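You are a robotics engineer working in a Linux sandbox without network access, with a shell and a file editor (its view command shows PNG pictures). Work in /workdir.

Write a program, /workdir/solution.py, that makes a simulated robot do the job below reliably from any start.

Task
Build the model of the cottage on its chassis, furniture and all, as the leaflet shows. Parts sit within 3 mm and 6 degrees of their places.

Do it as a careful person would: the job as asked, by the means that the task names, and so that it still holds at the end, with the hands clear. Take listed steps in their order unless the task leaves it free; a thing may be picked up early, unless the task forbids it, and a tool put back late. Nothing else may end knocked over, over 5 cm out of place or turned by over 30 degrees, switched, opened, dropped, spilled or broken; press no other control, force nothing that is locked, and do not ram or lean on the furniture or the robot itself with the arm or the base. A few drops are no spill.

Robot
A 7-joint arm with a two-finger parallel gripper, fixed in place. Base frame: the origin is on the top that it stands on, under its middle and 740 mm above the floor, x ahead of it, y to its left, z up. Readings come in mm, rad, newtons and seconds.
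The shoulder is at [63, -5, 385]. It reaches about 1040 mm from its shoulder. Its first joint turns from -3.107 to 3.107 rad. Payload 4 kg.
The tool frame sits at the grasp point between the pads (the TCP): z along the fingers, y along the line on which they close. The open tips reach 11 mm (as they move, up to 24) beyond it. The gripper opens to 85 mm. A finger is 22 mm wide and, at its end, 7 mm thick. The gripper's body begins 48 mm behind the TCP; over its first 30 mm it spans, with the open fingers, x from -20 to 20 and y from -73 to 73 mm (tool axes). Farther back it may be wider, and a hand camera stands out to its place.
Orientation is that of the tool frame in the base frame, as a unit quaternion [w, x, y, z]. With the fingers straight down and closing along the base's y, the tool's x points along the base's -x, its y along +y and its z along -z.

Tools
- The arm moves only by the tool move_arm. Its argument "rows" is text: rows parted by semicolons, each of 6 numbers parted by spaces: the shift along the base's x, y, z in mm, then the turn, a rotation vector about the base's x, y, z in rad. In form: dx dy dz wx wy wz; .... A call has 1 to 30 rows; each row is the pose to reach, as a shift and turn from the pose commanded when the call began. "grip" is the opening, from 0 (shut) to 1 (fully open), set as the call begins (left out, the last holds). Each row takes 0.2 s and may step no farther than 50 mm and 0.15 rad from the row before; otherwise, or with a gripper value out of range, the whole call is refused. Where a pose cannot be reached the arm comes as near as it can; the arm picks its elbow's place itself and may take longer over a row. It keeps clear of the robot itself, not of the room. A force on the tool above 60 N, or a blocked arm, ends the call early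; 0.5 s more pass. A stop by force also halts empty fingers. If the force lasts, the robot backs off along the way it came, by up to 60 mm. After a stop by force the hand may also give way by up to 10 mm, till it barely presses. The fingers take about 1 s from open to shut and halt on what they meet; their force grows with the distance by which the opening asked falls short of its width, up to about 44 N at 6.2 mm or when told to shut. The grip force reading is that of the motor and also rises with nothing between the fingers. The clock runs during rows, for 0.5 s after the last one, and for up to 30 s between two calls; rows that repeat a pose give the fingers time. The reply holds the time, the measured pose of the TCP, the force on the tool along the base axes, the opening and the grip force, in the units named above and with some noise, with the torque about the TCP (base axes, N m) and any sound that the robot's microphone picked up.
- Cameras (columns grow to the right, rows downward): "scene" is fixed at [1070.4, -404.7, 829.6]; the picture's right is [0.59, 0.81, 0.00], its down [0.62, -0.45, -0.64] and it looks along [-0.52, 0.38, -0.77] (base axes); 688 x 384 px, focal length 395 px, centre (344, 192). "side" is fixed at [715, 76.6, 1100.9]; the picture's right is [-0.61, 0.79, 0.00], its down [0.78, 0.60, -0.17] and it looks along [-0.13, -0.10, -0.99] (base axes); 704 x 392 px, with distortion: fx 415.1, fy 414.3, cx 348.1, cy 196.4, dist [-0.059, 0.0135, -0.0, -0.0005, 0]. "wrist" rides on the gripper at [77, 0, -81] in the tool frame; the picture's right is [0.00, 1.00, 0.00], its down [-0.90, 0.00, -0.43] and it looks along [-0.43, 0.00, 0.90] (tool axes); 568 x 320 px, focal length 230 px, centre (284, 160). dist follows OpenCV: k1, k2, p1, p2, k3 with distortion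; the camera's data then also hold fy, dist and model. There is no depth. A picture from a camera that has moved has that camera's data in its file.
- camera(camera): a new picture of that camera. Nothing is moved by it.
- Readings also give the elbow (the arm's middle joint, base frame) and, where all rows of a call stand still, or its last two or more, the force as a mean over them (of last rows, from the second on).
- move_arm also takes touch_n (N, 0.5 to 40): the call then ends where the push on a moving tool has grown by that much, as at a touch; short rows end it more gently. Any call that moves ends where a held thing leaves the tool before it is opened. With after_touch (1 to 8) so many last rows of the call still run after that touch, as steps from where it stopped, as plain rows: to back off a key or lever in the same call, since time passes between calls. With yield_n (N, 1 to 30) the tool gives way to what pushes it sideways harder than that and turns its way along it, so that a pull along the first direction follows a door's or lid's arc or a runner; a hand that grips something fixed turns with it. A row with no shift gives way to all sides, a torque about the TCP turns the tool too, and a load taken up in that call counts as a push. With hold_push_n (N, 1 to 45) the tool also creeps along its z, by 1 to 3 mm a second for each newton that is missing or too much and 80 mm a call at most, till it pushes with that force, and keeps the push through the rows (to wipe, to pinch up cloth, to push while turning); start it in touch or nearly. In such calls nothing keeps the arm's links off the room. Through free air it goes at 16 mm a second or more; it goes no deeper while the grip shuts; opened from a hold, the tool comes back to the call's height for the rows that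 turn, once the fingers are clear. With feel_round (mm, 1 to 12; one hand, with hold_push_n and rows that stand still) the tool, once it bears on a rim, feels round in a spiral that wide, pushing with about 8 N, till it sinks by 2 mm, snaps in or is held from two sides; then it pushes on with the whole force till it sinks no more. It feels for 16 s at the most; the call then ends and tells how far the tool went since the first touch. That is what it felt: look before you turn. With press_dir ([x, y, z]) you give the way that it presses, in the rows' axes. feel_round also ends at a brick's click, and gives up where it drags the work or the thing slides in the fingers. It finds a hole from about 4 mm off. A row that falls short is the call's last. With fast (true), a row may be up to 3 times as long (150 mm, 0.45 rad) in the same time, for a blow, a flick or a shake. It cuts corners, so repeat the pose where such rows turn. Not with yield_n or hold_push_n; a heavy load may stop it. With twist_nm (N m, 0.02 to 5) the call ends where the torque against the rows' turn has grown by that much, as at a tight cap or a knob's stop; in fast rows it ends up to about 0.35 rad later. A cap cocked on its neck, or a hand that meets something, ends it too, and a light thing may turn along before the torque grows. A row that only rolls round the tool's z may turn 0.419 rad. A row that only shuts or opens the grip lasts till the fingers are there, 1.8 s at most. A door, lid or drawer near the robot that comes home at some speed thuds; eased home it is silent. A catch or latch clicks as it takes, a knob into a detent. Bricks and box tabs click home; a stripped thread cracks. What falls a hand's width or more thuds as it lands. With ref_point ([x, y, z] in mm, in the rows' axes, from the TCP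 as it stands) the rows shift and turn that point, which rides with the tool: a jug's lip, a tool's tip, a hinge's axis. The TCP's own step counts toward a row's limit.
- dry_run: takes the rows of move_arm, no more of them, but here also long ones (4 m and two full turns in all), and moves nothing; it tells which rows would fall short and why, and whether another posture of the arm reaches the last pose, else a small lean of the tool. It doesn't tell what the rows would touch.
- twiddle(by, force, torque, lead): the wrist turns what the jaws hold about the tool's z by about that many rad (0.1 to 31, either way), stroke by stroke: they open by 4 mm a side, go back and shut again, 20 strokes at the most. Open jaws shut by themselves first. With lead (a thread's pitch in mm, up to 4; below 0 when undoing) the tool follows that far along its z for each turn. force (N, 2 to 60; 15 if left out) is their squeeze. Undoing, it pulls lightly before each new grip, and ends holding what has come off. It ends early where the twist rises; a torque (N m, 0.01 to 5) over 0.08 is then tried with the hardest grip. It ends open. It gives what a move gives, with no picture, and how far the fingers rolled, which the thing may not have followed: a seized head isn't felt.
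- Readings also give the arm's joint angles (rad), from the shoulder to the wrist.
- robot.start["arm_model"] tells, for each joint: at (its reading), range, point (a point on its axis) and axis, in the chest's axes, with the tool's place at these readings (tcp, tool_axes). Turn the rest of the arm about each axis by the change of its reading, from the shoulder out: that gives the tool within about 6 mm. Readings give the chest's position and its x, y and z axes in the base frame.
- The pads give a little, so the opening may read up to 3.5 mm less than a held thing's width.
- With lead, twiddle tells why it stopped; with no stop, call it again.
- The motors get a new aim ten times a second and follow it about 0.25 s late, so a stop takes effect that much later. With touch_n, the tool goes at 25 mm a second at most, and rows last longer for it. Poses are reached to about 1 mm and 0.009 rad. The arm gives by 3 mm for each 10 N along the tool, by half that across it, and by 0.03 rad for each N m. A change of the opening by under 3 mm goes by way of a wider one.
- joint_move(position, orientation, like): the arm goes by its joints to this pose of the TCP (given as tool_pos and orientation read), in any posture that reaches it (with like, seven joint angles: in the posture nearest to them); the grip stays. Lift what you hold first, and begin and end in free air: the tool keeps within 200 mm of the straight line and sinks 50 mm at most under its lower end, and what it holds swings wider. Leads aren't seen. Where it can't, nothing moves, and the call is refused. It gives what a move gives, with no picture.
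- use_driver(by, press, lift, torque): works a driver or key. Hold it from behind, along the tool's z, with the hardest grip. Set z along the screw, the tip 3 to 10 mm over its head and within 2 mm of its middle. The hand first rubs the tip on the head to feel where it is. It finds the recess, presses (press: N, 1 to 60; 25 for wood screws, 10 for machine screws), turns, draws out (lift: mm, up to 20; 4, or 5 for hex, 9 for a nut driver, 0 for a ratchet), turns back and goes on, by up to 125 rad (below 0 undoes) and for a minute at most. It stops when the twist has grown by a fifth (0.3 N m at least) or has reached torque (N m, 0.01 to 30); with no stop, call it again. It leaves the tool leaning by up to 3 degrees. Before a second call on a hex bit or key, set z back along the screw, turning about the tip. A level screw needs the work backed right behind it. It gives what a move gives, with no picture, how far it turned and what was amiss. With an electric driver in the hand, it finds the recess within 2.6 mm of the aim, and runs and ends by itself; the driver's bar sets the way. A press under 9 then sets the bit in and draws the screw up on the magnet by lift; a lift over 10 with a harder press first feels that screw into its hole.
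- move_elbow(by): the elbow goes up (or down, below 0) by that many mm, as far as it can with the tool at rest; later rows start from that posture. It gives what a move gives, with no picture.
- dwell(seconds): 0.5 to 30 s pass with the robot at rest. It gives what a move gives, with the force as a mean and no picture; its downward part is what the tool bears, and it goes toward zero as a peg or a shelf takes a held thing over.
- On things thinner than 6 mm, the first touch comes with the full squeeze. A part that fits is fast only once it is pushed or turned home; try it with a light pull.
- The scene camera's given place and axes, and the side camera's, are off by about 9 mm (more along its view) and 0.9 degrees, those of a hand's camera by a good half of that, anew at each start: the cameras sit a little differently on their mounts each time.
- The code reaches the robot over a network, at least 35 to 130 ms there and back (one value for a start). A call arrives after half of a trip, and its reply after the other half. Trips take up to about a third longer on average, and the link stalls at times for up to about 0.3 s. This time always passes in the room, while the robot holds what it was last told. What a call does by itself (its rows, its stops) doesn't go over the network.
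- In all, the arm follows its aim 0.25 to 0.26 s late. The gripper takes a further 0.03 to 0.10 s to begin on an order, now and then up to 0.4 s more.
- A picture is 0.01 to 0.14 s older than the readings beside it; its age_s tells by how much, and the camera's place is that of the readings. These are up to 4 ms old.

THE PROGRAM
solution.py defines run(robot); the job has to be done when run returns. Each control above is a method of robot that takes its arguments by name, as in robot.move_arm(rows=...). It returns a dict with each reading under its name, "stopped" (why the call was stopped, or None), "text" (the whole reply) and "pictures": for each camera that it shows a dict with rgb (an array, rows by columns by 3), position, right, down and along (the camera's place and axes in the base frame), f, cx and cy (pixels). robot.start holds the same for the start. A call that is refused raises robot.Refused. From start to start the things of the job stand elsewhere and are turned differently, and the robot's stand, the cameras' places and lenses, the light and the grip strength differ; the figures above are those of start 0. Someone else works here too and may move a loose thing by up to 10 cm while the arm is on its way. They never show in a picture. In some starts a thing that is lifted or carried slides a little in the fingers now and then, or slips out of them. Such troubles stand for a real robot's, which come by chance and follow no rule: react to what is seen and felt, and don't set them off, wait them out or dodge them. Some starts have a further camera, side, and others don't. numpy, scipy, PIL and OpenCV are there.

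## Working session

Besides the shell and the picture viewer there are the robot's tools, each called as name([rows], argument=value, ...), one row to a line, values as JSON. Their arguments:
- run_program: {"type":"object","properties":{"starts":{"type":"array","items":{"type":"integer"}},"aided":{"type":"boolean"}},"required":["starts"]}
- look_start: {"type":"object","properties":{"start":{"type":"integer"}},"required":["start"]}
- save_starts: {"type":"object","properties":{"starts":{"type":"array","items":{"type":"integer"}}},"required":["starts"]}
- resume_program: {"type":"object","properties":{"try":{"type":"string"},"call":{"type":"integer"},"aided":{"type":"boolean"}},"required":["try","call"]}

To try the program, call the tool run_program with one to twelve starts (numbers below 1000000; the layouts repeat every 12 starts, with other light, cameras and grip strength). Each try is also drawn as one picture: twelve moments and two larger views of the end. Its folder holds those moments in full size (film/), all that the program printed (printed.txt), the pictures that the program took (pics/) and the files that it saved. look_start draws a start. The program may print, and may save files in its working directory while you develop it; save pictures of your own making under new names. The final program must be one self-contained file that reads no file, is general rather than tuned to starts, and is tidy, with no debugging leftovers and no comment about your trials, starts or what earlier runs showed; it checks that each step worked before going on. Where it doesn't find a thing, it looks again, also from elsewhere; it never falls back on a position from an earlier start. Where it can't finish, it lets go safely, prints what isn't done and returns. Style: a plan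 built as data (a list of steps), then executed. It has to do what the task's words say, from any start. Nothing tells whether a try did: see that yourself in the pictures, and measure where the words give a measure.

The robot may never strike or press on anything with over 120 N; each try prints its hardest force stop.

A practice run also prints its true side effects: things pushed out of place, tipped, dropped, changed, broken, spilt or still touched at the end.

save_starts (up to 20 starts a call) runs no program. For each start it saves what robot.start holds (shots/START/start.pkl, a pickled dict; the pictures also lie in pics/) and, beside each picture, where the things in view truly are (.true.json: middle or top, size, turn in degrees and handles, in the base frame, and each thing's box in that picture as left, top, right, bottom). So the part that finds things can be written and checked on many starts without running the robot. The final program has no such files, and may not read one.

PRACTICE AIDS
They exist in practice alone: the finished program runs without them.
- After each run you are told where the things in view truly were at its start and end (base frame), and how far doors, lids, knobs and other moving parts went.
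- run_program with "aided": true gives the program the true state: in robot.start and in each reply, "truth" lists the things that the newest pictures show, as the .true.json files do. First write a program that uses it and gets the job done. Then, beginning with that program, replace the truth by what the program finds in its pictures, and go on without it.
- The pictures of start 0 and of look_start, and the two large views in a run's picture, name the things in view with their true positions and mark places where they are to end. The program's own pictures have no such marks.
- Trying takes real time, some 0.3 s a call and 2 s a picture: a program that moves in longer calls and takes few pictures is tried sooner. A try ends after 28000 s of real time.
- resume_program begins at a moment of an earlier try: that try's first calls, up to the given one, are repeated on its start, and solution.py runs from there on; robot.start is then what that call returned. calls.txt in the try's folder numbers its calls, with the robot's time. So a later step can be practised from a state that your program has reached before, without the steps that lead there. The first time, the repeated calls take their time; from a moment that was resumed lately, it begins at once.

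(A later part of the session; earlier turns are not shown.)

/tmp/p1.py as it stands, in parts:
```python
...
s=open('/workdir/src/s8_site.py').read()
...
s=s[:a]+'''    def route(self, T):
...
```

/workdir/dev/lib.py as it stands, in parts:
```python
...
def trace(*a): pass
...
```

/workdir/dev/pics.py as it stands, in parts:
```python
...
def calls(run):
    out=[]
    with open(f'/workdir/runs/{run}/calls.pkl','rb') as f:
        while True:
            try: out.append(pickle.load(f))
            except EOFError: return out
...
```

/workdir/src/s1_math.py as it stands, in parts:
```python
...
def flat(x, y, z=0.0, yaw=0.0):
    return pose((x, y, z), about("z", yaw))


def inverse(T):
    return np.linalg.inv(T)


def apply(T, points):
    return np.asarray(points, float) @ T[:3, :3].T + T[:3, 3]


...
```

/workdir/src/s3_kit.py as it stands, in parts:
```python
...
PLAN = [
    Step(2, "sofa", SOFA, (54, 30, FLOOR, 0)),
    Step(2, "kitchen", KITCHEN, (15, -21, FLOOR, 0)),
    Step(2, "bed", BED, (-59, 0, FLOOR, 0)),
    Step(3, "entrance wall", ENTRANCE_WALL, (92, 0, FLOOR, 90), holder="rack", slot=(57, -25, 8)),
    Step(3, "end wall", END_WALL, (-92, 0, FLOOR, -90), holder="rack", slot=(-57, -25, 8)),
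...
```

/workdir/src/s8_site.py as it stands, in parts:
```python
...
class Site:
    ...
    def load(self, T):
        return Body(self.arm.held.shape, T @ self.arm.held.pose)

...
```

```bash
cd /workdir && cat src/s8_site.py; cat dev/acc.py; ls runs | tail -30; cat dev/st.sh
```

```text
# ---------------------------------------------------------------- getting about and keeping track

FAINT, FAIR, SURE = 0.3, 0.5, 0.8
SAFE_HEIGHT = 320.0
LOAD_HEIGHT = 44.0
UNCALIBRATED = (15, 15, 8, 1, 1, 3)


def vantage(target, yaw, tilt, distance):
    """The tool pose from which the hand's camera looks at a point."""
    R = about("z", yaw) @ about("y", -tilt) @ DOWN
    return pose(target - R @ MOUNT[:3, 2] * distance - R @ MOUNT[:3, 3], R)


def eye_of(T):
    return (T @ MOUNT)[:3, 3]


def in_sight(T, points):
    """Which points the hand's camera shows well from a tool pose, past the fingers."""
    q = apply(inverse(T @ MOUNT), points)
    across, down = np.abs(q[:, 0]) / q[:, 2].clip(1), q[:, 1] / q[:, 2].clip(1)
    return (across < 1.12) & (np.abs(down) < 0.58) & ((down < 0.1) | (across < 0.2)) & (np.linalg.norm(q, axis=1) < 460)


def glimpse_chassis(view, area):
    """The best fit of the chassis in one view of a camera that is not yet calibrated."""
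    hints = outlines([Canvas(view, CHASSIS)], CHASSIS, np.eye(4), area, 1, 3)
    fits = [fit([view], Body(CHASSIS, T), slack=UNCALIBRATED, radii=(8, 5, 3, 2)) for _, T in hints]
    return max(fits, key=lambda found: found.share)


class Site:
    """The things on the table as last seen, and the arm that moves among them, no lower than least_height."""

    def __init__(self, robot):
        self.arm = Arm(robot)
        self.things = {"robot": Thing(ROBOT_STAND, np.eye(4))}
        self.least_height = SAFE_HEIGHT - 40
        self.table = None
        self.hold = None

    @property
    def house(self):
        return self.things["chassis"]

    @property
    def bench(self):
        return Area(self.house.pose, (-600, 640), (-340, 220))

    def bodies(self, *without):
        return [body for name, thing in self.things.items() if name not in without for body in thing.pieces(*without)]

    def load(self, T):
        return Body(self.arm.held.shape, T @ self.arm.held.pose)

    def movers(self, T):
        return [Body(hand(round(self.arm.opening)), T)] + ([self.load(T)] if self.arm.held else [])

    def route(self, T):
        """Poses that lead to a tool pose over what stands on the table; a load goes slowly, and no higher than it must."""
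        arm, bodies = self.arm, self.bodies()
        least, margin, step = (LOAD_HEIGHT, 26, 20) if arm.held else (self.least_height, 20, 40)
        way = [arm.aim, *arm.swing(T, step)]
        if arm.held:
            way[1:-1] = [at_height(P, min(arm.aim[2, 3], T[2, 3])) for P in way[1:-1]]

        def clear_height(P):
            P = arm.lifted(P, P[2, 3] + least - room(self.movers(P), []))
            while P[2, 3] < 440 and room(self.movers(P), bodies) < margin:
                P = arm.lifted(P, P[2, 3] + 10)
            return P[2, 3]
        needs, index = np.array([clear_height(P) for P in way]), np.arange(len(way))
        heights = (needs - step * (np.abs(index - index[:, None]) - 1).clip(0)).max(1)
        way = [arm.lifted(P, height) for P, height in zip(way, heights)]
        return through(arm.aim, way[0], step=step) + way[1:] + through(way[-1], T, step=step) + [T] * 2

    def fly(self, T, mind_posture=False):
        """Follow the route to a tool pose, in short legs where a lean swings the elbow aside; False if the joints hinder it."""
        arm, way = self.arm, self.route(T)
        leg = 5 if max(map(lean_of, way)) > 28 else len(way)
        for first in range(0, len(way), leg):
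            arm.raise_elbow()
            if mind_posture and arm.twisted:
                return False
            arrived = arm.follow(way[first:first + leg])
            if arm.reply["stopped"]:
                raise Trouble("the arm was held up on its way")
            if not arrived and max(gap(arm.now, way[first:first + leg][-1])) > 30:
                return False
        return arrived or max(gap(arm.now, T)) < 8

    def untwist(self):
        """Bring the joints back into their plain posture; high up and with the wrist nearly straight, that takes little room."""
        arm = self.arm
        trace("wrist", arm.angles)  # dev
        x, y, _ = (self.house.pose if "chassis" in self.things else arm.aim)[:3, 3] - arm.shoulder
        bearing, roll = np.arctan2(y, x), np.copysign(np.pi / 2, arm.angles[6] * np.cos(arm.angles[4]))
        straight, *upright = [arm.unpolar([np.degrees(bearing), radius, 420, 0, lean, np.degrees(roll)])
                              for radius, lean in ((350, -0.65), (450, 0), (560, 0))]
        for start in [straight] * arm.wrist_over + [arm.lifted(arm.aim, SAFE_HEIGHT + 40), *upright]:
            self.fly(start)
            arm.raise_elbow()
            if arm.now[2, 3] > SAFE_HEIGHT and arm.take_posture(straight, np.array([bearing, 0.15, 0, 1.86, 0, 0.5, roll])):
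                break
        trace("wrist", arm.angles)  # dev

    def travel(self, T):
        """Go to a tool pose with the arm in a good posture."""
        if not self.fly(T, mind_posture=True):
            self.untwist()
            if not self.fly(T):
                raise Trouble("the arm does not reach there")
        self.arm.settle(8)

    def look(self):
        """A view from the hand; a held part that has slid between the pads is followed in it."""
        view = self.arm.look()
        if "leaflet" in self.things:
            view.cover(self.things["leaflet"].whole())
        if self.arm.held:
            slid = follow_slide(view, self.load(view.carrier))
            if slid is not None:
                trace("SLID", six(slid, self.load(view.carrier).pose))  # dev
                self.arm.held = Body(self.arm.held.shape, self.hold.centred(inverse(view.carrier) @ slid))
            view.cover(self.load(view.carrier))
        return view

    def look_at(self, target, distance, yaws=range(0, 360, 30), tilt=0):
        """A list with one view of a point, from the handiest of these headings; empty if none is open."""
        arm, bodies = self.arm, self.bodies()
        spots = [(vantage(target, yaw, other, distance), abs(other - tilt)) for other in (0, 20, -20, 35) for yaw in yaws]
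        spots = [(len(arm.swing(T)) + 2 * off, T) for T, off in spots
                 if arm.reaches(T) and abs(arm.polar(T)[5]) < 165]
        screens = [body for body in bodies if body.distance(target[None])[0] > 1]
        for _, T in sorted(spots, key=lambda spot: spot[0]):
            if room(self.movers(T), bodies) > 25 and not any(body.hides(eye_of(T), target[None])[0] for body in screens):
                self.travel(T)
                return [self.look()]
        return []

    def look_round(self, spot, distance, count):
        """Views from several sides of what lies at a spot, or above it on whatever is known to stand there."""
        column = spot * (1, 1, 0) + np.array([(x, y, z) for x, y, _ in lattice(10, 10) for z in range(15, 170, 5)])
        taken = np.any([body.distance(column) < 0 for body in self.bodies("robot", "leaflet")], axis=0)
        target = np.r_[spot[:2], max(column[taken, 2].max(initial=15) + 10, spot[2])]
        first = yaw_of(self.arm.aim[:3, :3] @ DOWN)
        return [view for yaw in np.linspace(first, first + 360, count, endpoint=False)
                for view in self.look_at(target, distance, yaw + np.array([0, 20, -20, 40, -40]), 10)]

    def survey(self, area, height=230):
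        """Views that together show an area twice over, as far as it can be seen."""
        arm, bodies, points = self.arm, self.bodies(), area.points(40, 15)
        points = points[np.linalg.norm(points - arm.shoulder * (1, 1, 0), axis=1) < 920]
        spots = [self.house.pose @ pose((x, y, height), about("z", yaw) @ about("y", -tilt) @ DOWN) for x, y, yaw, tilt
                 in itertools.product(range(-500, 601, 100), range(-300, 61, 90), range(0, 360, 45), (0, 15))]
        spots = [T for T in spots if arm.reaches(T) and abs(arm.polar(T)[5]) < 165]
        eyes, shown = np.array([eye_of(T) for T in spots]), np.array([in_sight(T, points) for T in spots])
        need, chosen, views = np.full(len(points), 2), [], []
        while len(chosen) < 10 and (gains := shown @ (need * (need + 1) / 2)).max() >= 8:
            best = gains.argmax()
            if room(self.movers(spots[best]), bodies) > 25:
                chosen.append(spots[best])
                hidden = np.any([body.hides(eyes[best], points) for body in bodies], axis=0)
                need = np.maximum(need - (shown[best] & ~hidden), 0)
                shown[np.linalg.norm(eyes - eyes[best], axis=1) < 100] = False
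            shown[best] = False
        while chosen:
            self.travel(chosen.pop(int(np.argmin([len(arm.swing(T)) for T in chosen]))))
            views.append(self.look())
        return views

    def locate(self, name, thing, area, views):
        """Find a thing in an area, with closer looks at the best matches while there is doubt; False if not there."""
        shape, others, fair = thing.whole().shape, self.bodies(name), FAINT if name == "chassis" else FAIR
        finds = search(views, shape, area, others, thing.symmetry)
        for turn in (0, 180, 90, None) if finds else ():
            best = max(finds, key=lambda find: find.score)
            rival = max((find.score for find in finds
                         if max(gap(nearest_twin(find.pose, thing.symmetry, best.pose), best.pose)) > 12), default=0)
            trace("locate", name, best.paints, best.edges, rival, best.pose[:3, 3], yaw_of(best.pose), len(views))  # dev
            if best.edges > fair and best.score > (rival + 0.05 if turn is None else max(rival + 0.2, SURE)):
                thing.pose = nearest_twin(best.pose, thing.symmetry, thing.pose)
                self.things[name] = thing
                return True
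            if turn is not None:
                middle = apply(best.pose, shape.middle)
                views += self.look_at(middle, 200 + shape.radius, yaw_of(views[-1].carrier) + turn + np.arange(-60, 61, 30))
                finds = [find for find in finds if np.linalg.norm(apply(find.pose, shape.middle) - middle) > 30]
                finds += search(views, shape, around(middle, 30), others, thing.symmetry) or [Find(best.pose, 0, 0)]
        return False

    def relocate(self, name):
        """Find a thing that a view did not show where it was: by a better look, close by, then all over the bench."""
        thing = self.things[name]
        body = thing.whole()
        if any(self.sight(name, view, 0.55, 0) for view in self.look_at(body.middle, 200 + body.shape.radius)):
            return
        near = around(body.middle, 150)
        if thing.pose[2, 2] > 0.999 and thing.pose[2, 3] < 1 and self.locate(name, thing, near, self.survey(near, 250)):
            return
        if name in HOLDERS or name == "chassis":
            if not self.locate(name, thing, self.bench, self.survey(self.bench, 290)):
                raise Trouble(f"the {name} is nowhere to be seen")
        else:
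            self.find_fallen(name, thing)

    def tiles_round(self, spot):
        """The middles of those pieces of the table that adjoin a square round a spot, the nearest first."""
        tiles = [spot + by + lattice(120, 20) for by in lattice(240, 240) if by.any()]
        tiles = [tile[self.table.within(tile) > 0] for tile in tiles]
        middles = [(tile.min(0) + tile.max(0)) / 2 for tile in tiles if len(tile) > 12]
        return sorted(middles, key=lambda middle: np.linalg.norm(middle - spot) - self.table.within(middle))

    def find_fallen(self, name, thing):
        """Find a part that may lie any way up, from its last known pose outward, till there is a sure match or no place left."""
        self.things.pop(name, None)
        shape, last, others = thing.shape, thing.whole().middle * (1, 1, 0), self.bodies()
        step = next(step for step in PLAN if step.name == name)
        hints = [self.house.pose @ flat(*step.place)]
        hints += [self.things[step.holder].pose @ flat(*step.slot)] if step.holder else []

        def merit(find):
            middle = apply(find.pose, shape.middle)
            unlikely = max(np.linalg.norm((middle - last)[:2]) - 100, 0) / 3000 + (self.table.within(middle) < -5)
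            return min(find.edges + find.paints / 2, 1.25 * find.edges) - find.doubt - unlikely

        views, finds = [], [Find(thing.pose, 0, 0)]
        for spot, reach in [(last, 40), (last, 140), *[(middle, 140) for middle in self.tiles_round(last)]]:
            if reach == 40 or spot is not last:
                first = len(views)
                views += self.look_round(spot, max(290, 240 + shape.radius), 6)
            for find in sorted(search_fallen(views[first:], shape, spot, reach, others, hints), key=merit)[-1:]:
                middle = apply(find.pose, shape.middle)
                trace("fallen", reach, find.paints, find.edges, middle, len(views) - first)  # dev
                known = [merit(other) + 0.05 for other in finds if np.linalg.norm(apply(other.pose, shape.middle) - middle) < 5]
                if merit(find) > max(known + [FAINT * step.kind.clarity]):
                    views += self.look_round(middle, 170 + shape.radius, 3)
                    finds += search_fallen(views[first:], shape, middle, 15, others, [*hints, find.pose])
            best = max(finds, key=merit)
            trace("best", best.paints, best.edges, apply(best.pose, shape.middle), len(views))  # dev
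            if merit(best) > (0.78 if reach == 40 else 0.72):
                break
        if merit(best) < FAIR * step.kind.clarity:
            raise Trouble(f"the {name} is nowhere to be seen")
        near = [find for find in finds if merit(find) > merit(best) - 0.08]
        likely = [find.pose for find in near if find.score > max(other.score for other in near) - 0.06]
        T = min(likely, key=lambda T: sum(gap(nearest_twin(T, thing.symmetry, thing.pose), at_height(thing.pose, T[2, 3]))))
        self.things[name] = Thing(shape, laid_flat(views, Body(shape, T), others), thing.symmetry)
        trace("FOUND", apply(T, shape.middle), lean_of(T @ pose(rot=DOWN)), six(self.things[name].pose, T), "true", truth_off(Body(shape, T), np.eye(4)))  # dev
        keep_state(self, name, last)  # dev

    def sight(self, name, view, least=0.4, too_few=30):
        """Bring a thing's pose up to date with a view; False if enough of it should show, but too little does."""
        thing = self.things[name]
        body = thing.whole()
        found = fit([view], body, self.bodies(name), frame=pose(body.middle), radii=(6, 3, 1.5))
        trace("sight", name, found.share, found.count, 0.0, six(found.pose, thing.pose))  # dev
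        unmoved = found.share > FAINT and max(gap(found.pose, thing.pose)) < 1.2
        if found.share > max(least, 0.4):
            thing.pose = found.pose
        return unmoved or found.share > least or found.count < too_few

    def find_chassis(self):
        """Find the chassis and calibrate the hand's camera on it."""
        arm, self.least_height = self.arm, SAFE_HEIGHT - 40
        home = arm.lifted(arm.aim, SAFE_HEIGHT)
        arm.go(home)
        view = arm.look_from_outside()
        for turn in range(0, 420, 60):
            score, hint = outlines([Canvas(view, CHASSIS)], CHASSIS, np.eye(4), around(arm.shoulder, 850), 1, 1)[0]
            trace("hint", score, hint[:3, 3], yaw_of(hint))  # dev
            if score > 0.3 and self.calibrate_at(hint[:3, 3]):
                return
            self.travel(turned(raised(home, 60), turn, home[:3, 3]))
            view = arm.look()
        raise Trouble("the chassis is nowhere to be seen")

    def calibrate_at(self, spot):
        views = self.look_at(spot + (0, 0, DECK), 400)
        fits = [glimpse_chassis(view, around(spot, 160)) for view in views]
        trace("confirm", np.array([found.share for found in fits]))  # dev
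        if not fits or fits[0].share < 0.5:
            return False
        rough, self.least_height = flat(*fits[0].pose[:2, 3], 0, yaw_of(fits[0].pose)), 150
        self.arm.out_of_bounds = [Body(BEHIND_BENCH, rough)]
        for x, yaw, distance in ((-40, 0, 270), (90, 90, 230), (100, 180, 270), (-30, 270, 290)):
            views += self.look_at(apply(rough, (x, 0, DECK)), distance, yaw_of(rough) + yaw + np.array([0, 25, -25]))
        fits += [glimpse_chassis(view, around(apply(rough, CHASSIS.middle), 50)) for view in views[1:]]
        good = [(view, found.pose) for view, found in zip(views, fits) if found.share > 0.65]
        trace("cal", np.array([found.share for found in fits]))  # dev
        self.least_height = SAFE_HEIGHT - 40
        if len(good) >= 4:
            views, guesses = zip(*good)
            found = calibrate(views, CHASSIS, guesses)
            trace("calibrated", found.share, found.pose[:3, 3], yaw_of(found.pose), six(self.arm.lens.mount, MOUNT))  # dev
            if found.share > 0.75:
                self.things["chassis"] = Thing(CHASSIS, found.pose)
                balance(views, found.pose)
                return True
        self.arm.lens.mount, self.arm.out_of_bounds = MOUNT, []
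        return False

    def find_leaflet(self):
        """Find the leaflet behind the chassis; until then the arm travels high enough to pass over it."""
        house = self.house.pose
        for x in (40, -120, 200):
            for view in self.look_at(apply(house, (x, 150, 0)), 480, yaw_of(house) + np.array([90, 60, 120])):
                score, T = match_print(view, [house @ flat(0, 250, 0, yaw) for yaw in range(-30, 31, 6)], lattice(300, 15))
                score, T = match_print(view, [T @ flat(0, 0, 0, yaw) for yaw in range(-6, 7, 2)], lattice(30, 5))
                trace("leaflet", score, (inverse(house) @ T)[:3, 3], yaw_of(inverse(house) @ T))  # dev
                if score > 0.62:
                    self.things["leaflet"], self.least_height = Thing(LEAFLET, T), 105
                    return

    def find_parts(self):
        """Find the loose parts and the holders, the plainest first; those not found are sought again from other heights."""
        waiting = {step.name: Thing(step.kind.shape, np.eye(4), step.kind.symmetry) for step in PLAN}
        for name, (shape, symmetry) in HOLDERS.items():
            riders = {step.name: Body(step.kind.shape, flat(*step.slot)) for step in PLAN if step.holder == name}
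            waiting[name] = Thing(shape, np.eye(4), symmetry, riders)
        missing = SEARCH_ORDER
        for height in (230, 290, 200):
            views = self.survey(self.bench, height)
            missing = [name for name in missing if not self.locate(name, waiting[name], self.bench, views)]
            if not missing:
                break
        else:
            raise Trouble("not found: " + ", ".join(missing))
        kit = self.bodies("robot", "leaflet")
        self.table = Table(Area(self.house.pose, (-650, 700), (-450, 220)), views, kit, self.bodies(*SEARCH_ORDER, "chassis"))
exec(open('/workdir/dev/lib.py').read())
NAMES={'model sofa':'sofa','model kitchen':'kitchen','model bed':'bed','partition wall':'partition','porch railing':'railing','outset window':'window'}
S={s.name:s for s in PLAN}; rows=collections.defaultdict(list)
for d in sorted(glob.glob('/workdir/runs/'+sys.argv[1]+'_*')):
    f=open(d+'/calls.pkl','rb'); last=None
    while True:
        try: n,kw,r=pickle.load(f)
        except Exception: break
        if r.get('truth') and any(t['name']=='model chassis' for t in r['truth']) and len(r['truth'])>12: last=r['truth']
    c=[t for t in last if t['name']=='model chassis'][0]; H=flat(*c['centre'][:2],0,c['yaw'])@flat(-15,8)
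    for t in last:
        n=NAMES.get(t['name'],t['name'])
        if n in S:
            p=apply(inverse(H),np.array(t['centre'],float)); e=p[:2]-S[n].place[:2]
            if np.abs(e).max()<20: rows[n].append((*e,wrap(t['yaw']-c['yaw']-S[n].place[3]+45)%90-45,int(d[-3:])))
for n,v in rows.items():
    v=np.array(v); print(f'{n:14}', 'mean',v[:,:3].mean(0),'max',np.hypot(v[:,0],v[:,1]).max().round(1), (v[:,:2].round(1).tolist() if n in('window','main roof') else ''))
023_start178
023_start179
024_start180
024_start181
024_start182
024_start183
024_start184
024_start185
024_start186
024_start187
024_start188
024_start189
024_start190
024_start191
025_start180
025_start184
026_start184
027_start184
028_start192
028_start193
028_start194
028_start195
028_start196
028_start197
028_start198
028_start199
028_start200
028_start201
028_start202
028_start203
#!/bin/bash
# st.sh RUN step [skip-regex]: the trace of one step
awk -v s="$2" '/=====/{on=index($0,"===== " s)>0} on' /workdir/runs/$1/trace.txt | grep -Ev " (${3:-checkpoint|elbow})" | sed -E 's/(-?[0-9]{2,})\.[0-9]+/\1/g; s/([1-9]\.[0-9])[0-9]/\1/g' | cut -c1-150
```

```bash
cd /workdir && for s in 192 203; do echo "--- $s"; dev/st.sh 028_start$s "main roof" ; dev/st.sh 028_start$s "chimney"; done; python dev/acc.py 028; cat dev/hist.py
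```

```text
--- 192
#538 ===== main roof 957 50
#538 plan 25 25 44 0.00 [30 0.00 45] place 1.0
#541 sight main roof 0.56 217 0.00 [-0.42 0.34 0.00 0.00 0.00 -0.21]
#546 grip [0.02 0.48 -0.59 -0.15 -0.08 0.01] 43 44
#548 INJECTED 6
#548 TROUBLE it slipped from the fingers
#548 FALLEN [256 56 96]
#565 fallen 40 0.25 0.59 [220 61 27] 6
#571 best 0.24 0.61 [220 61 26] 9
#571 fallen 140 0.23 0.67 [219 61 27] 9
#577 best 0.24 0.61 [220 61 26] 12
#577 FOUND [220 61 26] 0.21 [-0.09 0.09 -0.38 0.18 -0.11 0.05] true [-0.10 0.40 0.00 0.30 0.00]
#577 plan 25 25 44 0.00 [30 0.00 45] place 1.0
#582 sight main roof 0.57 216 0.00 [-0.37 0.66 0.00 -0.00 -0.00 -0.17]
#587 grip [-0.11 0.15 0.34 0.03 -0.02 0.02] 43 44
#591 slide 1.3 1.3 [-0.21 -0.31 2.6] 1.6 true [-0.70 0.20 0.10 -0.10 0.00]
#591 sight chassis 0.66 334 0.00 [-0.44 0.25 0.00 0.00 0.00 0.12]
#594 slide 1.2 1.2 [-0.26 -0.26 2.4] 1.6 true [-0.60 0.90 0.50 -0.10 0.00]
#594 sight chassis 0.30 13 0.00 [-0.02 -1.5 0.00 0.00 0.00 -0.00]
#597 down [0.50 0.18 0.50 0.10 0.00 0.02] True
#598 push [0.22 0.19 0.50 0.10 0.00 0.02] 
#602 sight chassis 0.52 290 0.00 [0.87 0.43 0.00 0.00 0.00 -0.28]
#604 sits [0.66 0.65 0.50 0.44 0.46] 351 [0.14 -0.62 1.4 -0.86 -0.25 0.17] True 2 true [0.80 -0.30 0.90 0.20 0.00]
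#626 ===== chimney 1125 74
#626 plan 25 25 17 0.00 [0.00 0.00 15] place 1.0
#629 sight chimney 0.68 20 0.00 [-0.68 -0.34 0.00 0.00 0.00 0.71]
#633 grip [0.43 0.04 0.44 0.25 0.11 -0.02] 16 17
#636 slide 1.3 1.3 [-0.09 0.12 -3.8] 0.40 true -
#636 sight chassis 0.60 183 0.00 [0.46 1.0 0.00 0.00 0.00 -0.44]
#639 slide 1.4 1.4 [-0.13 0.04 -3.8] 0.35 true -
#639 sight chassis 0.53 113 0.00 [-0.08 0.10 0.00 0.00 0.00 0.07]
#642 down [0.71 -0.42 3.2 -0.26 -0.06 -0.19] True
#643 push [1.8 1.5 3.0 0.22 0.02 -0.22] chest axes: [[1.0, 0.0, 0.0001], [0.0, 1.0, 0.0], [-0.0001, 0.0, 1.0]]
#647 sight chassis 0.54 193 0.00 [-0.01 -2.2 0.00 0.00 0.00 0.75]
#651 sits [0.76 0.58 0.50] 63 [0.18 0.03 0.01 -0.39 -0.09 -0.16] True 2 true -
#652 END 0 1180 75
--- 203
#511 ===== main roof 931 51
#511 plan 30 30 44 0.00 [0.00 0.00 15] place 1.0
#519 sight main roof 0.54 215 0.00 [-0.52 0.14 0.00 0.00 0.00 0.08]
#522 grip [-0.53 0.90 0.17 0.05 0.09 0.14] 43 44
#532 slide 1.2 1.2 [-0.32 0.38 -0.64] 0.91 true [0.40 0.40 0.40 -0.00 0.00]
#532 sight chassis 0.65 437 0.00 [0.11 0.04 0.00 0.00 0.00 -0.08]
#535 slide 1.3 1.3 [-0.25 -0.71 2.9] 1.8 true [0.40 0.60 -0.40 0.00 0.00]
#535 sight chassis 0.56 47 0.00 [-0.64 -1.0 0.00 0.00 0.00 0.24]
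#538 down [0.33 -0.27 0.41 -0.02 -0.08 -0.03] True
#539 push [0.31 -0.46 0.31 -0.00 -0.06 -0.11] 
#543 sight chassis 0.52 317 0.00 [1.0 -0.29 0.00 0.00 0.00 -0.41]
#547 sits [0.62 0.61 0.43 0.62 0.47] 363 [-0.60 -0.43 0.98 -0.65 -0.26 0.13] True 2 true [-1.2 -0.50 0.90 0.30 0.00]
#571 ===== chimney 1021 52
#571 plan 0.00 0.00 17 0.00 [0.00 0.00 15] place 1.0
#574 sight chimney 0.60 41 0.00 [-0.07 -0.06 0.00 0.00 0.00 -1.2]
#579 grip [0.09 -0.20 -0.23 0.10 0.06 -0.22] 16 17
#582 slide 1.7 1.7 [-2.3 -0.19 -1.8] 0.99 true -
#582 sight chassis 0.51 448 0.00 [-0.45 -0.98 0.00 0.00 0.00 0.10]
#585 slide 1.7 1.7 [-0.53 -0.28 0.88] 0.10 true -
#585 sight chassis 0.54 377 0.00 [-0.05 0.51 0.00 0.00 0.00 0.03]
#587 down [-0.20 -0.22 11 0.06 -0.11 -0.05] True
#588 push [-0.63 3.6 1.0 0.51 -0.34 0.07] stopped in row 4: it sank and bears again, or is held from two sides; the commanded pose is now the measured
#592 sight chassis 0.45 447 0.00 [-0.06 -1.3 0.00 0.00 0.00 0.39]
#594 sits [0.56 0.61 0.38] 77 [-1.1 0.09 0.95 -0.30 -0.49 0.40] True 2 true -
#595 END 0 1061 53
long wall      mean [ 0.12 -0.43  0.  ] max 3.1 
notched wall   mean [-0.1  -0.51  0.  ] max 2.2 
end wall       mean [-0.07  0.08  0.  ] max 1.1 
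entrance wall  mean [ 0.15 -0.24  0.  ] max 1.6 
partition      mean [ 0.04 -0.12 -0.08] max 1.2 
railing        mean [ 0.06 -0.02  0.09] max 1.3 
window         mean [-0.06 -1.06  0.  ] max 3.6 [[-0.1, -3.6], [0.6, -1.5], [0.0, -0.9], [-0.8, -1.0], [0.0, -0.9], [-0.9, -0.1], [-0.6, -1.1], [0.0, 0.2], [-0.1, 0.1], [0.4, -0.9], [1.0, -1.9]]
bed            mean [-0.01  0.18 -0.08] max 1.2 
kitchen        mean [ 0.97  0.48 -0.08] max 1.9 
sofa           mean [ 0.04 -0.11 -0.08] max 1.0 
main roof      mean [ 0.54 -0.73  0.09] max 3.2 [[2.4, -2.1], [1.0, -0.7], [0.0, 0.0], [0.7, -0.5], [1.0, -1.0], [-0.0, -0.0], [-0.3, -1.1], [0.0, 1.0], [-0.5, 0.1], [0.6, -0.7], [1.0, -3.0]]
exec(open('/workdir/dev/lib.py').read())
d='/workdir/runs/'+sys.argv[1]; names=sys.argv[2].split(','); a=int(sys.argv[3])
l=[l for l in open(d+'/trace.txt') if ' calibrated ' in l][0]; import re
v=np.array(re.findall(r'\[([-\d. ]+)\]',l)[0].split(),float); H=flat(*v,float(l.split(']')[1].split()[0]))
f=open(d+'/calls.pkl','rb'); last={}; k=-1
while True:
    try: n,kw,r=pickle.load(f); k+=1
    except Exception: break
    for t in r.get('truth') or []:
        if t['name'] in names and k>=a:
            s=(tuple(t['centre']),t['yaw'],t['tilt'])
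            if last.get(t['name'])!=s: print(k,t['name'],apply(inverse(H),np.array(t['centre'],float)).round(1),round(wrap(t['yaw']-yaw_of(H)),1),t['tilt']); last[t['name']]=s
```

```bash
cd /workdir && cat src/s4_vision.py
```

```text
# ---------------------------------------------------------------- pictures

def camera_pose(picture):
    axes = np.array([picture["right"], picture["down"], picture["along"]], float).T
    return pose(picture["position"], Rotation.from_matrix(axes).as_matrix())


class Lens:
    """What all pictures of one camera share: how it sits on its mount, and its colour cast."""

    def __init__(self, mount):
        self.mount = mount
        self.cast = np.zeros(3)


class View:
    """A picture with the pose of what carried the camera, and the parts of the robot that were in front of it."""

    def __init__(self, picture, lens, carrier, cover):
        self.lens, self.carrier, self.covers = lens, carrier, []
        self.focal, self.centre = picture["f"], np.array([picture["cx"], picture["cy"]], float)
        self.light = ((np.asarray(picture["rgb"]) / 255.0) ** 2.2).astype(np.float32)
        self.size = np.array(self.light.shape[1::-1])
        self.free = np.ones(self.light.shape[:2], np.uint8)
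        self.cover(cover)

    def cover(self, body):
        self.covers.append(body)
        self.blot(self.free, body)

    @property
    def pose(self):
        return self.carrier @ self.lens.mount

    @property
    def eye(self):
        return self.pose[:3, 3]

    def all_rays(self):
        grid = np.stack(np.meshgrid(*[np.arange(n) + 0.5 for n in self.size]), -1)
        return np.float32(self.rays(grid.reshape(-1, 2)).reshape(*self.free.shape, 3))

    def edge_planes(self):
        """For each pixel: the normal of the plane through the eye and the edge there, and that edge's strength."""
        smooth = cv2.GaussianBlur(np.log(self.light + 0.02), (0, 0), 0.7)
        gx, gy = cv2.Sobel(smooth, -1, 1, 0) / 8, cv2.Sobel(smooth, -1, 0, 1) / 8
        channel = (gx ** 2 + gy ** 2).argmax(2)[..., None]
        gx, gy = [np.take_along_axis(g, channel, 2)[..., 0] for g in (gx, gy)]
        x, y = np.meshgrid(*[(np.arange(n) + 0.5 - c) / self.focal for n, c in zip(self.size, self.centre)])
        power = gx ** 2 + gy ** 2
        return np.float32(unit(np.dstack([gx, gy, -gx * x - gy * y]) @ self.pose[:3, :3].T)), power / (power + 0.07 ** 2)

    def grain(self):
        """For each pixel: the doubled direction of a level edge there, as long as it is strong, and the sharpness."""
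        normals, strength = self.edge_planes()
        steepness = (-self.all_rays()[..., 2]).clip(0)
        return (np.complex64((unit(normals[..., :2]) @ (1, 1j)) ** 2 * strength),
                np.float32((steepness * self.focal / self.eye[2]) ** 2))

    def warp(self, image, plane, cell, size):
        """An image of this view's pixels, as it falls on a grid of cells in the x-y plane of a pose."""
        lens = np.array([[self.focal, 0, self.centre[0] - 0.5], [0, self.focal, self.centre[1] - 0.5], [0, 0, 1]])
        to_picture = lens @ (inverse(self.pose) @ plane)[:3, [0, 1, 3]] * (cell, cell, 1)
        return cv2.warpPerspective(image, to_picture, size, flags=cv2.INTER_LINEAR | cv2.WARP_INVERSE_MAP)

    def pixels(self, points):
        camera = self.pose
        q = (points - camera[:3, 3]) @ camera[:3, :3]
        return q[..., :2] / np.maximum(q[..., 2:], 1.0) * self.focal + self.centre

    def rays(self, uv):
        return unit(np.c_[(uv - self.centre) / self.focal, np.ones(len(uv))]) @ self.pose[:3, :3].T

    def blot(self, mask, body):
        """Clear the pixels of a mask that a body takes up, and a few around them."""
        for solid in body.shape.solids:
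            outline = cv2.convexHull(self.pixels(apply(body.pose, solid.corners)).clip(-9e3, 9e3).astype(np.int32))
            cv2.fillConvexPoly(mask, outline, 0)
            cv2.polylines(mask, [outline], True, 0, 4)

    def inside(self, uv, margin=5):
        return ((uv > margin) & (uv < self.size - margin)).all(-1)

    def shows(self, points):
        uv = self.pixels(points)
        return self.inside(uv) & (lookup(self.free, uv) > 0)


def lookup(image, uv):
    u, v = [np.clip(uv[..., i], 0, image.shape[1 - i] - 1).astype(np.intp) for i in (0, 1)]
    return image[v, u]


@dataclass
class Edges:
    """Points on a shape's edges and where one view shows them, measured across the edge."""
    points: np.ndarray
    found: np.ndarray
    across: np.ndarray
    weight: np.ndarray


def find_edges(view, body, radius, others=()):
    shape, T = body.shape, body.pose
    picked, before, after = shape.clear_edges(body.local(view.eye), view.focal)
    points, tangents = apply(T, shape.points[picked]), shape.tangents[picked] @ T[:3, :3].T
    uv = view.pixels(points)
    along = view.pixels(points + tangents * shape.spacing / 2) - uv
    keep = view.inside(uv, radius + 3) & (np.linalg.norm(along, axis=1) > 0.6)
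    side = np.cross(points - view.eye, tangents) * 2.5 / view.focal
    for other, sign in itertools.product([*view.covers, *others], (1, -1)):
        keep[keep] = ~other.hides(view.eye, (points + sign * side)[keep])
    brighter = ((before == "hole").astype(int) - (after == "hole"))[keep]
    points, uv, along = shape.points[picked][keep], uv[keep], along[keep]
    across = unit(np.c_[-along[:, 1], along[:, 0]])
    if not len(points):
        return Edges(points, uv, across, np.zeros(0))
    offsets = np.arange(-radius - 1.5, radius + 1.51, 0.25)
    grid = uv[:, None] + offsets[:, None] * across[:, None] - 0.5
    profile = np.mean([cv2.remap(view.light, (grid + share * along[:, None]).astype(np.float32), None, cv2.INTER_LINEAR)
                       for share in (-0.7, -0.35, 0, 0.35, 0.7)], axis=0)
    change, offsets = profile[:, 6:] - profile[:, :-6], offsets[3:-3]
    step = np.linalg.norm(change, axis=2) * (change.sum(2) * brighter[:, None] >= 0)
    contrast = step / (np.linalg.norm(profile[:, 6:] + profile[:, :-6], axis=2) / 2 + 0.02)
    peak = np.zeros(step.shape, bool)
    peak[:, 1:-1] = (step[:, 1:-1] >= step[:, 2:]) & (step[:, 1:-1] > step[:, :-2])
    contrast = np.minimum(contrast, 0.6) * peak
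    rows, best = np.arange(len(step)), (contrast * np.exp(-0.8 * (offsets / radius) ** 2)).argmax(1)
    crest = np.clip(step - 0.7 * step[rows, best, None], 0, None) * (np.abs(offsets - offsets[best, None]) < 1.1)
    offset = crest @ offsets / (crest.sum(1) + 1e-9)
    return Edges(points, uv + offset[:, None] * across, across, np.clip((contrast[rows, best] - 0.08) / 0.25, 0, 1))


def misfit(view, edges, T, frame):
    """Pixel errors of the edges, and their rates for a nudge of the body (in a frame) and of the camera."""
    camera = view.pose
    points = apply(T, edges.points)
    q = apply(inverse(camera), points)
    error = ((view.pixels(points) - edges.found) * edges.across).sum(1)
    rate = np.c_[edges.across, -(edges.across * q[:, :2]).sum(1) / q[:, 2]] * view.focal / q[:, 2:]
    turned = rate @ camera[:3, :3].T @ frame[:3, :3]
    return error, np.c_[turned, np.cross(apply(inverse(frame), points), turned)], -np.c_[rate, np.cross(q, rate)]


def robust(error, edges, scale):
    return edges.weight ** 2 / (1 + (error / scale) ** 2) ** 2


def hits(error, edges):
    return edges.weight * np.exp(-(error / 0.8) ** 2)


ON_TABLE = (10, 10, 0, 0, 0, 10)


@dataclass
class Fit:
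    """A fitted pose, the share of the expected edges that were found there, and how many were expected."""
    pose: np.ndarray
    share: float
    count: int


def fit(views, body, others=(), slack=ON_TABLE, frame=None, radii=(4, 2.5, 1.5)):
    """Move a body onto its edges in the views; slack is how far (mm, degrees) it may be off along a frame's axes."""
    frame = body.pose if frame is None else frame
    spread = np.r_[slack[:3], np.radians(slack[3:])]
    T, moved = body.pose, np.zeros(6)
    for radius in radii:
        edges = [find_edges(view, Body(body.shape, T), radius, others) for view in views]
        for scale in (radius, radius / 2, radius / 3, radius / 3):
            normal, pull = np.eye(6), -moved
            for view, seen in zip(views, edges):
                error, rates, _ = misfit(view, seen, T, frame)
                weighted = (rates * spread).T * robust(error, seen, scale)
                normal, pull = normal + weighted @ (rates * spread), pull - weighted @ error
            moved = moved + np.linalg.solve(normal, pull)
            T = frame @ nudge(moved * spread) @ inverse(frame) @ body.pose
    found = np.concatenate([hits(misfit(view, seen, T, frame)[0], seen) for view, seen in zip(views, edges)])
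    return Fit(T, found.sum() / (len(found) + 5), len(found))


def calibrate(views, shape, guesses):
    """Fit the camera's mount together with the pose of a body on the table, from a guess of it for each view."""
    lens, T = views[0].lens, flat(*guesses[0][:2, 3], 0, yaw_of(guesses[0]))
    spread = np.r_[100, 100, 0, 0, 0, 1, 10, 10, 10, 0.02, 0.02, 0.02]
    for radius in (2.5, 2.5, 1.5, 1.5):
        edges = [find_edges(view, Body(shape, guess), radius) for view, guess in zip(views, guesses)]
        for scale in (50, 10, 2, 1, 0.5, 0.5):
            normal, pull = np.eye(12), np.zeros(12)
            for view, seen in zip(views, edges):
                error, *rates = misfit(view, seen, T, T)
                rates = np.hstack(rates) * spread
                weighted = rates.T * robust(error, seen, scale)
                normal, pull = normal + weighted @ rates, pull - weighted @ error
            change = np.linalg.solve(normal, pull) * spread
            T, lens.mount = T @ nudge(change[:6]), lens.mount @ nudge(change[6:])
        guesses = [T] * len(views)
    return fit(views, Body(shape, T), radii=(1.5,))
```

```bash
cd /workdir && cat > dev/acc2.py <<'E'
exec(open('/workdir/dev/lib.py').read())
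import re
NAMES={'model sofa':'sofa','model kitchen':'kitchen','model bed':'bed','partition wall':'partition','porch railing':'railing','outset window':'window'}
S={s.name:s for s in PLAN}
want=sys.argv[2].split(',') if len(sys.argv)>2 else ['long wall','notched wall','window','main roof']
for d in sorted(glob.glob('/workdir/runs/'+sys.argv[1]+'_*')):
    marks=[(int(l.split()[0][1:]),re.sub(r' [\d.]+ [\d.]+$','',l.split('===== ')[-1].strip())) for l in open(d+'/trace.txt') if '=====' in l]
    marks=[m for m in marks if m[1] in('porch roof','main roof','steps','chimney')]+[(10**6,'end')]
    f=open(d+'/calls.pkl','rb'); state={}; k=-1; out=[]
    def show(tag):
        if 'model chassis' not in state: return
        c=state['model chassis']; H=flat(*c['centre'][:2],0,c['yaw'])@flat(-15,8); s=''
        for t in state.values():
            n=NAMES.get(t['name'],t['name'])
            if n in want:
                p=apply(inverse(H),np.array(t['centre'],float)); e=p[:2]-S[n].place[:2]
                if np.abs(e).max()<20: s+=f' {n[:7]} ({e[0]:.1f},{e[1]:.1f},z{p[2]:.0f},t{t["tilt"]})'
        print(d[-3:],f'{tag:10}',s)
    while True:
        try: n,kw,r=pickle.load(f); k+=1
        except Exception: break
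        if k>=marks[0][0]: 
            tag=marks.pop(0)[1]
            if tag!='porch roof': show(tag)
        for t in r.get('truth') or []: state[t['name']]=t
    show('end')
E
python dev/acc2.py 028; python - <<'E'
import pickle
f=open('/workdir/runs/028_start203/calls.pkl','rb')
while True:
    try: n,kw,r=pickle.load(f)
    except Exception: break
    if r.get('truth'): last=r['truth']
for t in last: print({k:v for k,v in t.items() if k!='box'})
E
```

```text
192 main roof   long wa (0.4,-0.6,z75,t0) notched (-0.6,-0.0,z75,t0) window (-0.1,-0.8,z95,t1)
192 steps       long wa (0.4,-0.6,z75,t0) notched (-0.6,-0.0,z75,t0) window (-0.1,-0.8,z95,t1) main ro (1.7,0.0,z135,t0)
192 chimney     long wa (0.4,-0.6,z75,t0) notched (-0.6,-0.0,z75,t0) window (-0.1,-0.8,z95,t2) main ro (1.7,0.0,z135,t0)
192 end         long wa (0.4,-0.6,z75,t1) notched (0.1,-2.2,z75,t3) window (-0.1,-3.6,z95,t5) main ro (2.4,-2.1,z135,t0)
193 main roof   long wa (0.4,-0.6,z75,t0) notched (0.9,-0.1,z75,t0) window (0.6,-0.1,z95,t2)
193 steps       long wa (0.4,0.8,z75,t1) notched (0.9,-0.1,z75,t0) window (0.6,-0.1,z95,t2) main ro (0.3,0.0,z135,t0)
193 chimney     long wa (0.4,0.8,z75,t1) notched (0.9,-0.1,z75,t0) window (0.6,-0.1,z95,t2) main ro (0.3,0.0,z135,t0)
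193 end         long wa (0.4,-0.6,z75,t0) notched (0.1,-0.8,z75,t1) window (0.6,-1.5,z95,t3) main ro (1.0,-0.7,z135,t0)
194 end         long wa (-0.1,-3.1,z141,t90) notched (0.2,0.2,z75,t0)
195 main roof   long wa (0.0,-0.0,z75,t0) notched (0.0,0.0,z75,t0) window (0.0,-0.9,z95,t2)
195 steps       long wa (0.0,-0.0,z75,t0) notched (0.0,0.0,z75,t0) window (0.0,-0.9,z95,t2) main ro (-1.0,1.0,z135,t0)
195 chimney     long wa (0.0,-0.0,z75,t0) notched (0.0,0.0,z75,t0) window (0.0,-0.9,z95,t2) main ro (-1.0,1.0,z135,t0)
195 end         long wa (0.0,-0.0,z75,t0) notched (0.0,0.0,z75,t0) window (0.0,-0.9,z95,t2) main ro (0.0,0.0,z135,t0)
196 main roof   long wa (0.9,0.8,z75,t0) notched (-0.2,0.4,z75,t0) window (-0.7,-0.0,z95,t2)
196 steps       long wa (0.9,0.8,z75,t0) notched (-0.2,0.4,z75,t0) window (-0.7,-0.0,z95,t2) main ro (0.8,0.5,z135,t0)
196 chimney     long wa (0.8,-0.2,z75,t0) notched (-0.3,-0.6,z75,t0) window (-0.8,-1.0,z95,t2) main ro (0.7,-0.5,z135,t0)
196 end         long wa (0.6,-1.2,z75,t0) notched (-0.3,-0.6,z75,t0) window (-0.8,-1.0,z95,t3) main ro (0.7,-0.5,z135,t0)
197 main roof   long wa (0.0,0.0,z75,t0) notched (0.0,0.0,z75,t0) window (0.0,-0.9,z95,t1)
197 steps       long wa (0.0,0.0,z75,t0) notched (0.0,0.0,z75,t0) window (0.0,-0.9,z95,t1) main ro (1.0,0.0,z135,t0)
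197 chimney     long wa (0.0,0.0,z75,t0) notched (0.0,0.0,z75,t0) window (0.0,-0.9,z95,t2) main ro (1.0,0.0,z135,t0)
197 end         long wa (0.0,0.0,z75,t0) notched (0.0,-1.0,z75,t1) window (0.0,-0.9,z95,t2) main ro (1.0,-1.0,z135,t0)
198 main roof   long wa (-0.0,0.2,z75,t0) notched (-0.6,0.5,z75,t0) window (-0.9,-0.1,z95,t2)
198 steps       long wa (-0.0,0.2,z75,t0) notched (-0.6,0.5,z75,t0) window (-0.9,-0.1,z95,t2) main ro (-0.0,-0.0,z135,t0)
198 chimney     long wa (-0.0,0.2,z75,t0) notched (-0.6,0.5,z75,t0) window (-0.9,-0.1,z95,t2) main ro (-0.0,-0.0,z135,t0)
198 end         long wa (-0.0,0.2,z75,t0) notched (-0.6,0.5,z75,t0) window (-0.9,-0.1,z95,t2) main ro (-0.0,-0.0,z135,t0)
199 main roof   notched (-0.0,-0.5,z75,t0) window (-0.5,-0.1,z95,t2)
199 steps       notched (-0.0,-0.5,z75,t1) window (-0.6,-1.1,z95,t3) main ro (-0.3,-1.1,z135,t0)
199 chimney     notched (-0.0,-0.5,z75,t1) window (-0.6,-1.1,z95,t3) main ro (-0.3,-1.1,z135,t0)
199 end         notched (-0.0,-0.5,z75,t1) window (-0.6,-1.1,z95,t3) main ro (-0.3,-1.1,z135,t0)
200 main roof   long wa (0.0,1.0,z75,t0) notched (0.0,0.0,z75,t0) window (0.0,0.2,z95,t3)
200 steps       long wa (0.0,1.0,z75,t0) notched (0.0,0.0,z75,t0) window (0.0,0.2,z95,t3) main ro (0.0,1.0,z135,t0)
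200 chimney     long wa (0.0,1.0,z75,t0) notched (0.0,0.0,z75,t0) window (0.0,0.2,z95,t3) main ro (0.0,1.0,z135,t0)
200 end         long wa (0.0,1.0,z75,t0) notched (0.0,0.0,z75,t0) window (0.0,0.2,z95,t3) main ro (0.0,1.0,z135,t0)
201 main roof   long wa (-0.1,0.2,z75,t0) notched (-0.8,0.0,z75,t0) window (-0.1,0.1,z95,t2)
201 steps       long wa (-0.1,0.2,z75,t0) notched (-0.8,0.0,z75,t0) window (-0.1,0.1,z95,t2) main ro (-0.5,0.1,z135,t0)
201 chimney     long wa (-0.1,0.2,z75,t0) notched (-0.8,0.0,z75,t0) window (-0.1,0.1,z95,t3) main ro (-0.5,0.1,z135,t0)
201 end         long wa (-0.1,0.2,z75,t0) notched (-0.8,0.0,z75,t0) window (-0.1,0.1,z95,t3) main ro (-0.5,0.1,z135,t0)
202 main roof   long wa (0.1,-0.7,z75,t0) notched (0.1,-0.8,z75,t0) window (0.4,-0.9,z95,t3)
202 steps       long wa (0.1,-0.7,z75,t0) notched (0.1,-0.8,z75,t0) window (0.4,-0.9,z95,t3) main ro (0.6,-0.7,z135,t0)
202 chimney     long wa (0.1,-0.7,z75,t0) notched (0.1,-0.8,z75,t0) window (0.4,-0.9,z95,t3) main ro (0.6,-0.7,z135,t0)
202 end         long wa (0.1,-0.7,z75,t0) notched (0.1,-0.8,z75,t0) window (0.4,-0.9,z95,t3) main ro (0.6,-0.7,z135,t0)
203 main roof   long wa (0.0,0.0,z75,t0) notched (0.0,0.0,z75,t0) window (1.0,-0.9,z95,t2)
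203 steps       long wa (0.0,0.0,z75,t0) notched (0.0,0.0,z75,t1) window (1.0,-0.9,z95,t2) main ro (-1.0,-2.0,z135,t0)
203 chimney     long wa (0.0,0.0,z75,t0) notched (0.0,0.0,z75,t1) window (1.0,-0.9,z95,t2) main ro (-1.0,-2.0,z135,t0)
203 end         long wa (0.0,0.0,z75,t0) notched (0.0,-1.0,z75,t2) window (1.0,-1.9,z95,t4) main ro (1.0,-3.0,z135,t0)
{'name': 'model chassis', 'centre': [312.0, -345.0, 23.0], 'size': [330.0, 168.0, 46.0], 'yaw': 90.0, 'tilt': 0, 'foot_top_z': [0.0, 46.0]}
{'name': 'long wall', 'centre': [256.0, -360.0, 75.0], 'size': [190.0, 6.0, 78.0], 'yaw': -90.0, 'tilt': 0, 'foot_top_z': [36.0, 114.0]}
{'name': 'notched wall', 'centre': [353.0, -360.0, 75.0], 'size': [190.0, 6.0, 78.0], 'yaw': 90.0, 'tilt': 2, 'foot_top_z': [36.0, 114.0]}
{'name': 'end wall', 'centre': [304.0, -452.0, 75.0], 'size': [89.0, 6.0, 78.0], 'yaw': 0.0, 'tilt': 0, 'foot_top_z': [36.0, 114.0]}
{'name': 'entrance wall', 'centre': [304.0, -268.0, 75.0], 'size': [89.0, 6.0, 78.0], 'yaw': -180.0, 'tilt': 0, 'foot_top_z': [36.0, 114.0]}
{'name': 'partition wall', 'centre': [304.0, -384.0, 71.0], 'size': [89.0, 6.0, 70.0], 'yaw': 180.0, 'tilt': 0, 'foot_top_z': [36.0, 106.0]}
{'name': 'porch railing', 'centre': [304.0, -208.0, 55.0], 'size': [78.0, 6.0, 38.0], 'yaw': 0.0, 'tilt': 0, 'foot_top_z': [36.0, 74.0]}
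{'name': 'outset window', 'centre': [359.0, -344.0, 95.0], 'size': [52.0, 24.0, 38.0], 'yaw': 90.0, 'tilt': 4, 'foot_top_z': [75.0, 114.0]}
{'name': 'model bed', 'centre': [304.0, -419.0, 54.0], 'size': [48.0, 38.0, 36.0], 'yaw': 90.0, 'tilt': 0, 'foot_top_z': [36.0, 72.0]}
{'name': 'model kitchen', 'centre': [325.0, -344.0, 54.0], 'size': [60.0, 41.0, 35.0], 'yaw': 90.0, 'tilt': 0, 'foot_top_z': [36.0, 71.0]}
{'name': 'model sofa', 'centre': [274.0, -306.0, 53.0], 'size': [46.0, 20.0, 33.0], 'yaw': 90.0, 'tilt': 0, 'foot_top_z': [36.0, 69.0]}
{'name': 'porch post', 'centre': [350.0, -208.0, 75.0], 'size': [10.0, 10.0, 78.0], 'yaw': 90.0, 'tilt': 0, 'foot_top_z': [36.0, 114.0]}
{'name': 'porch post', 'centre': [350.0, -250.0, 75.0], 'size': [10.0, 10.0, 78.0], 'yaw': -1.0, 'tilt': 0, 'foot_top_z': [36.0, 114.0]}
{'name': 'porch post', 'centre': [258.0, -208.0, 75.0], 'size': [10.0, 10.0, 78.0], 'yaw': 0.0, 'tilt': 0, 'foot_top_z': [36.0, 114.0]}
{'name': 'porch post', 'centre': [258.0, -250.0, 75.0], 'size': [10.0, 10.0, 78.0], 'yaw': 90.0, 'tilt': 0, 'foot_top_z': [36.0, 114.0]}
{'name': 'main roof', 'centre': [307.0, -359.0, 135.0], 'size': [200.0, 120.0, 53.0], 'yaw': 90.0, 'tilt': 0, 'foot_top_z': [108.0, 161.0]}
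```

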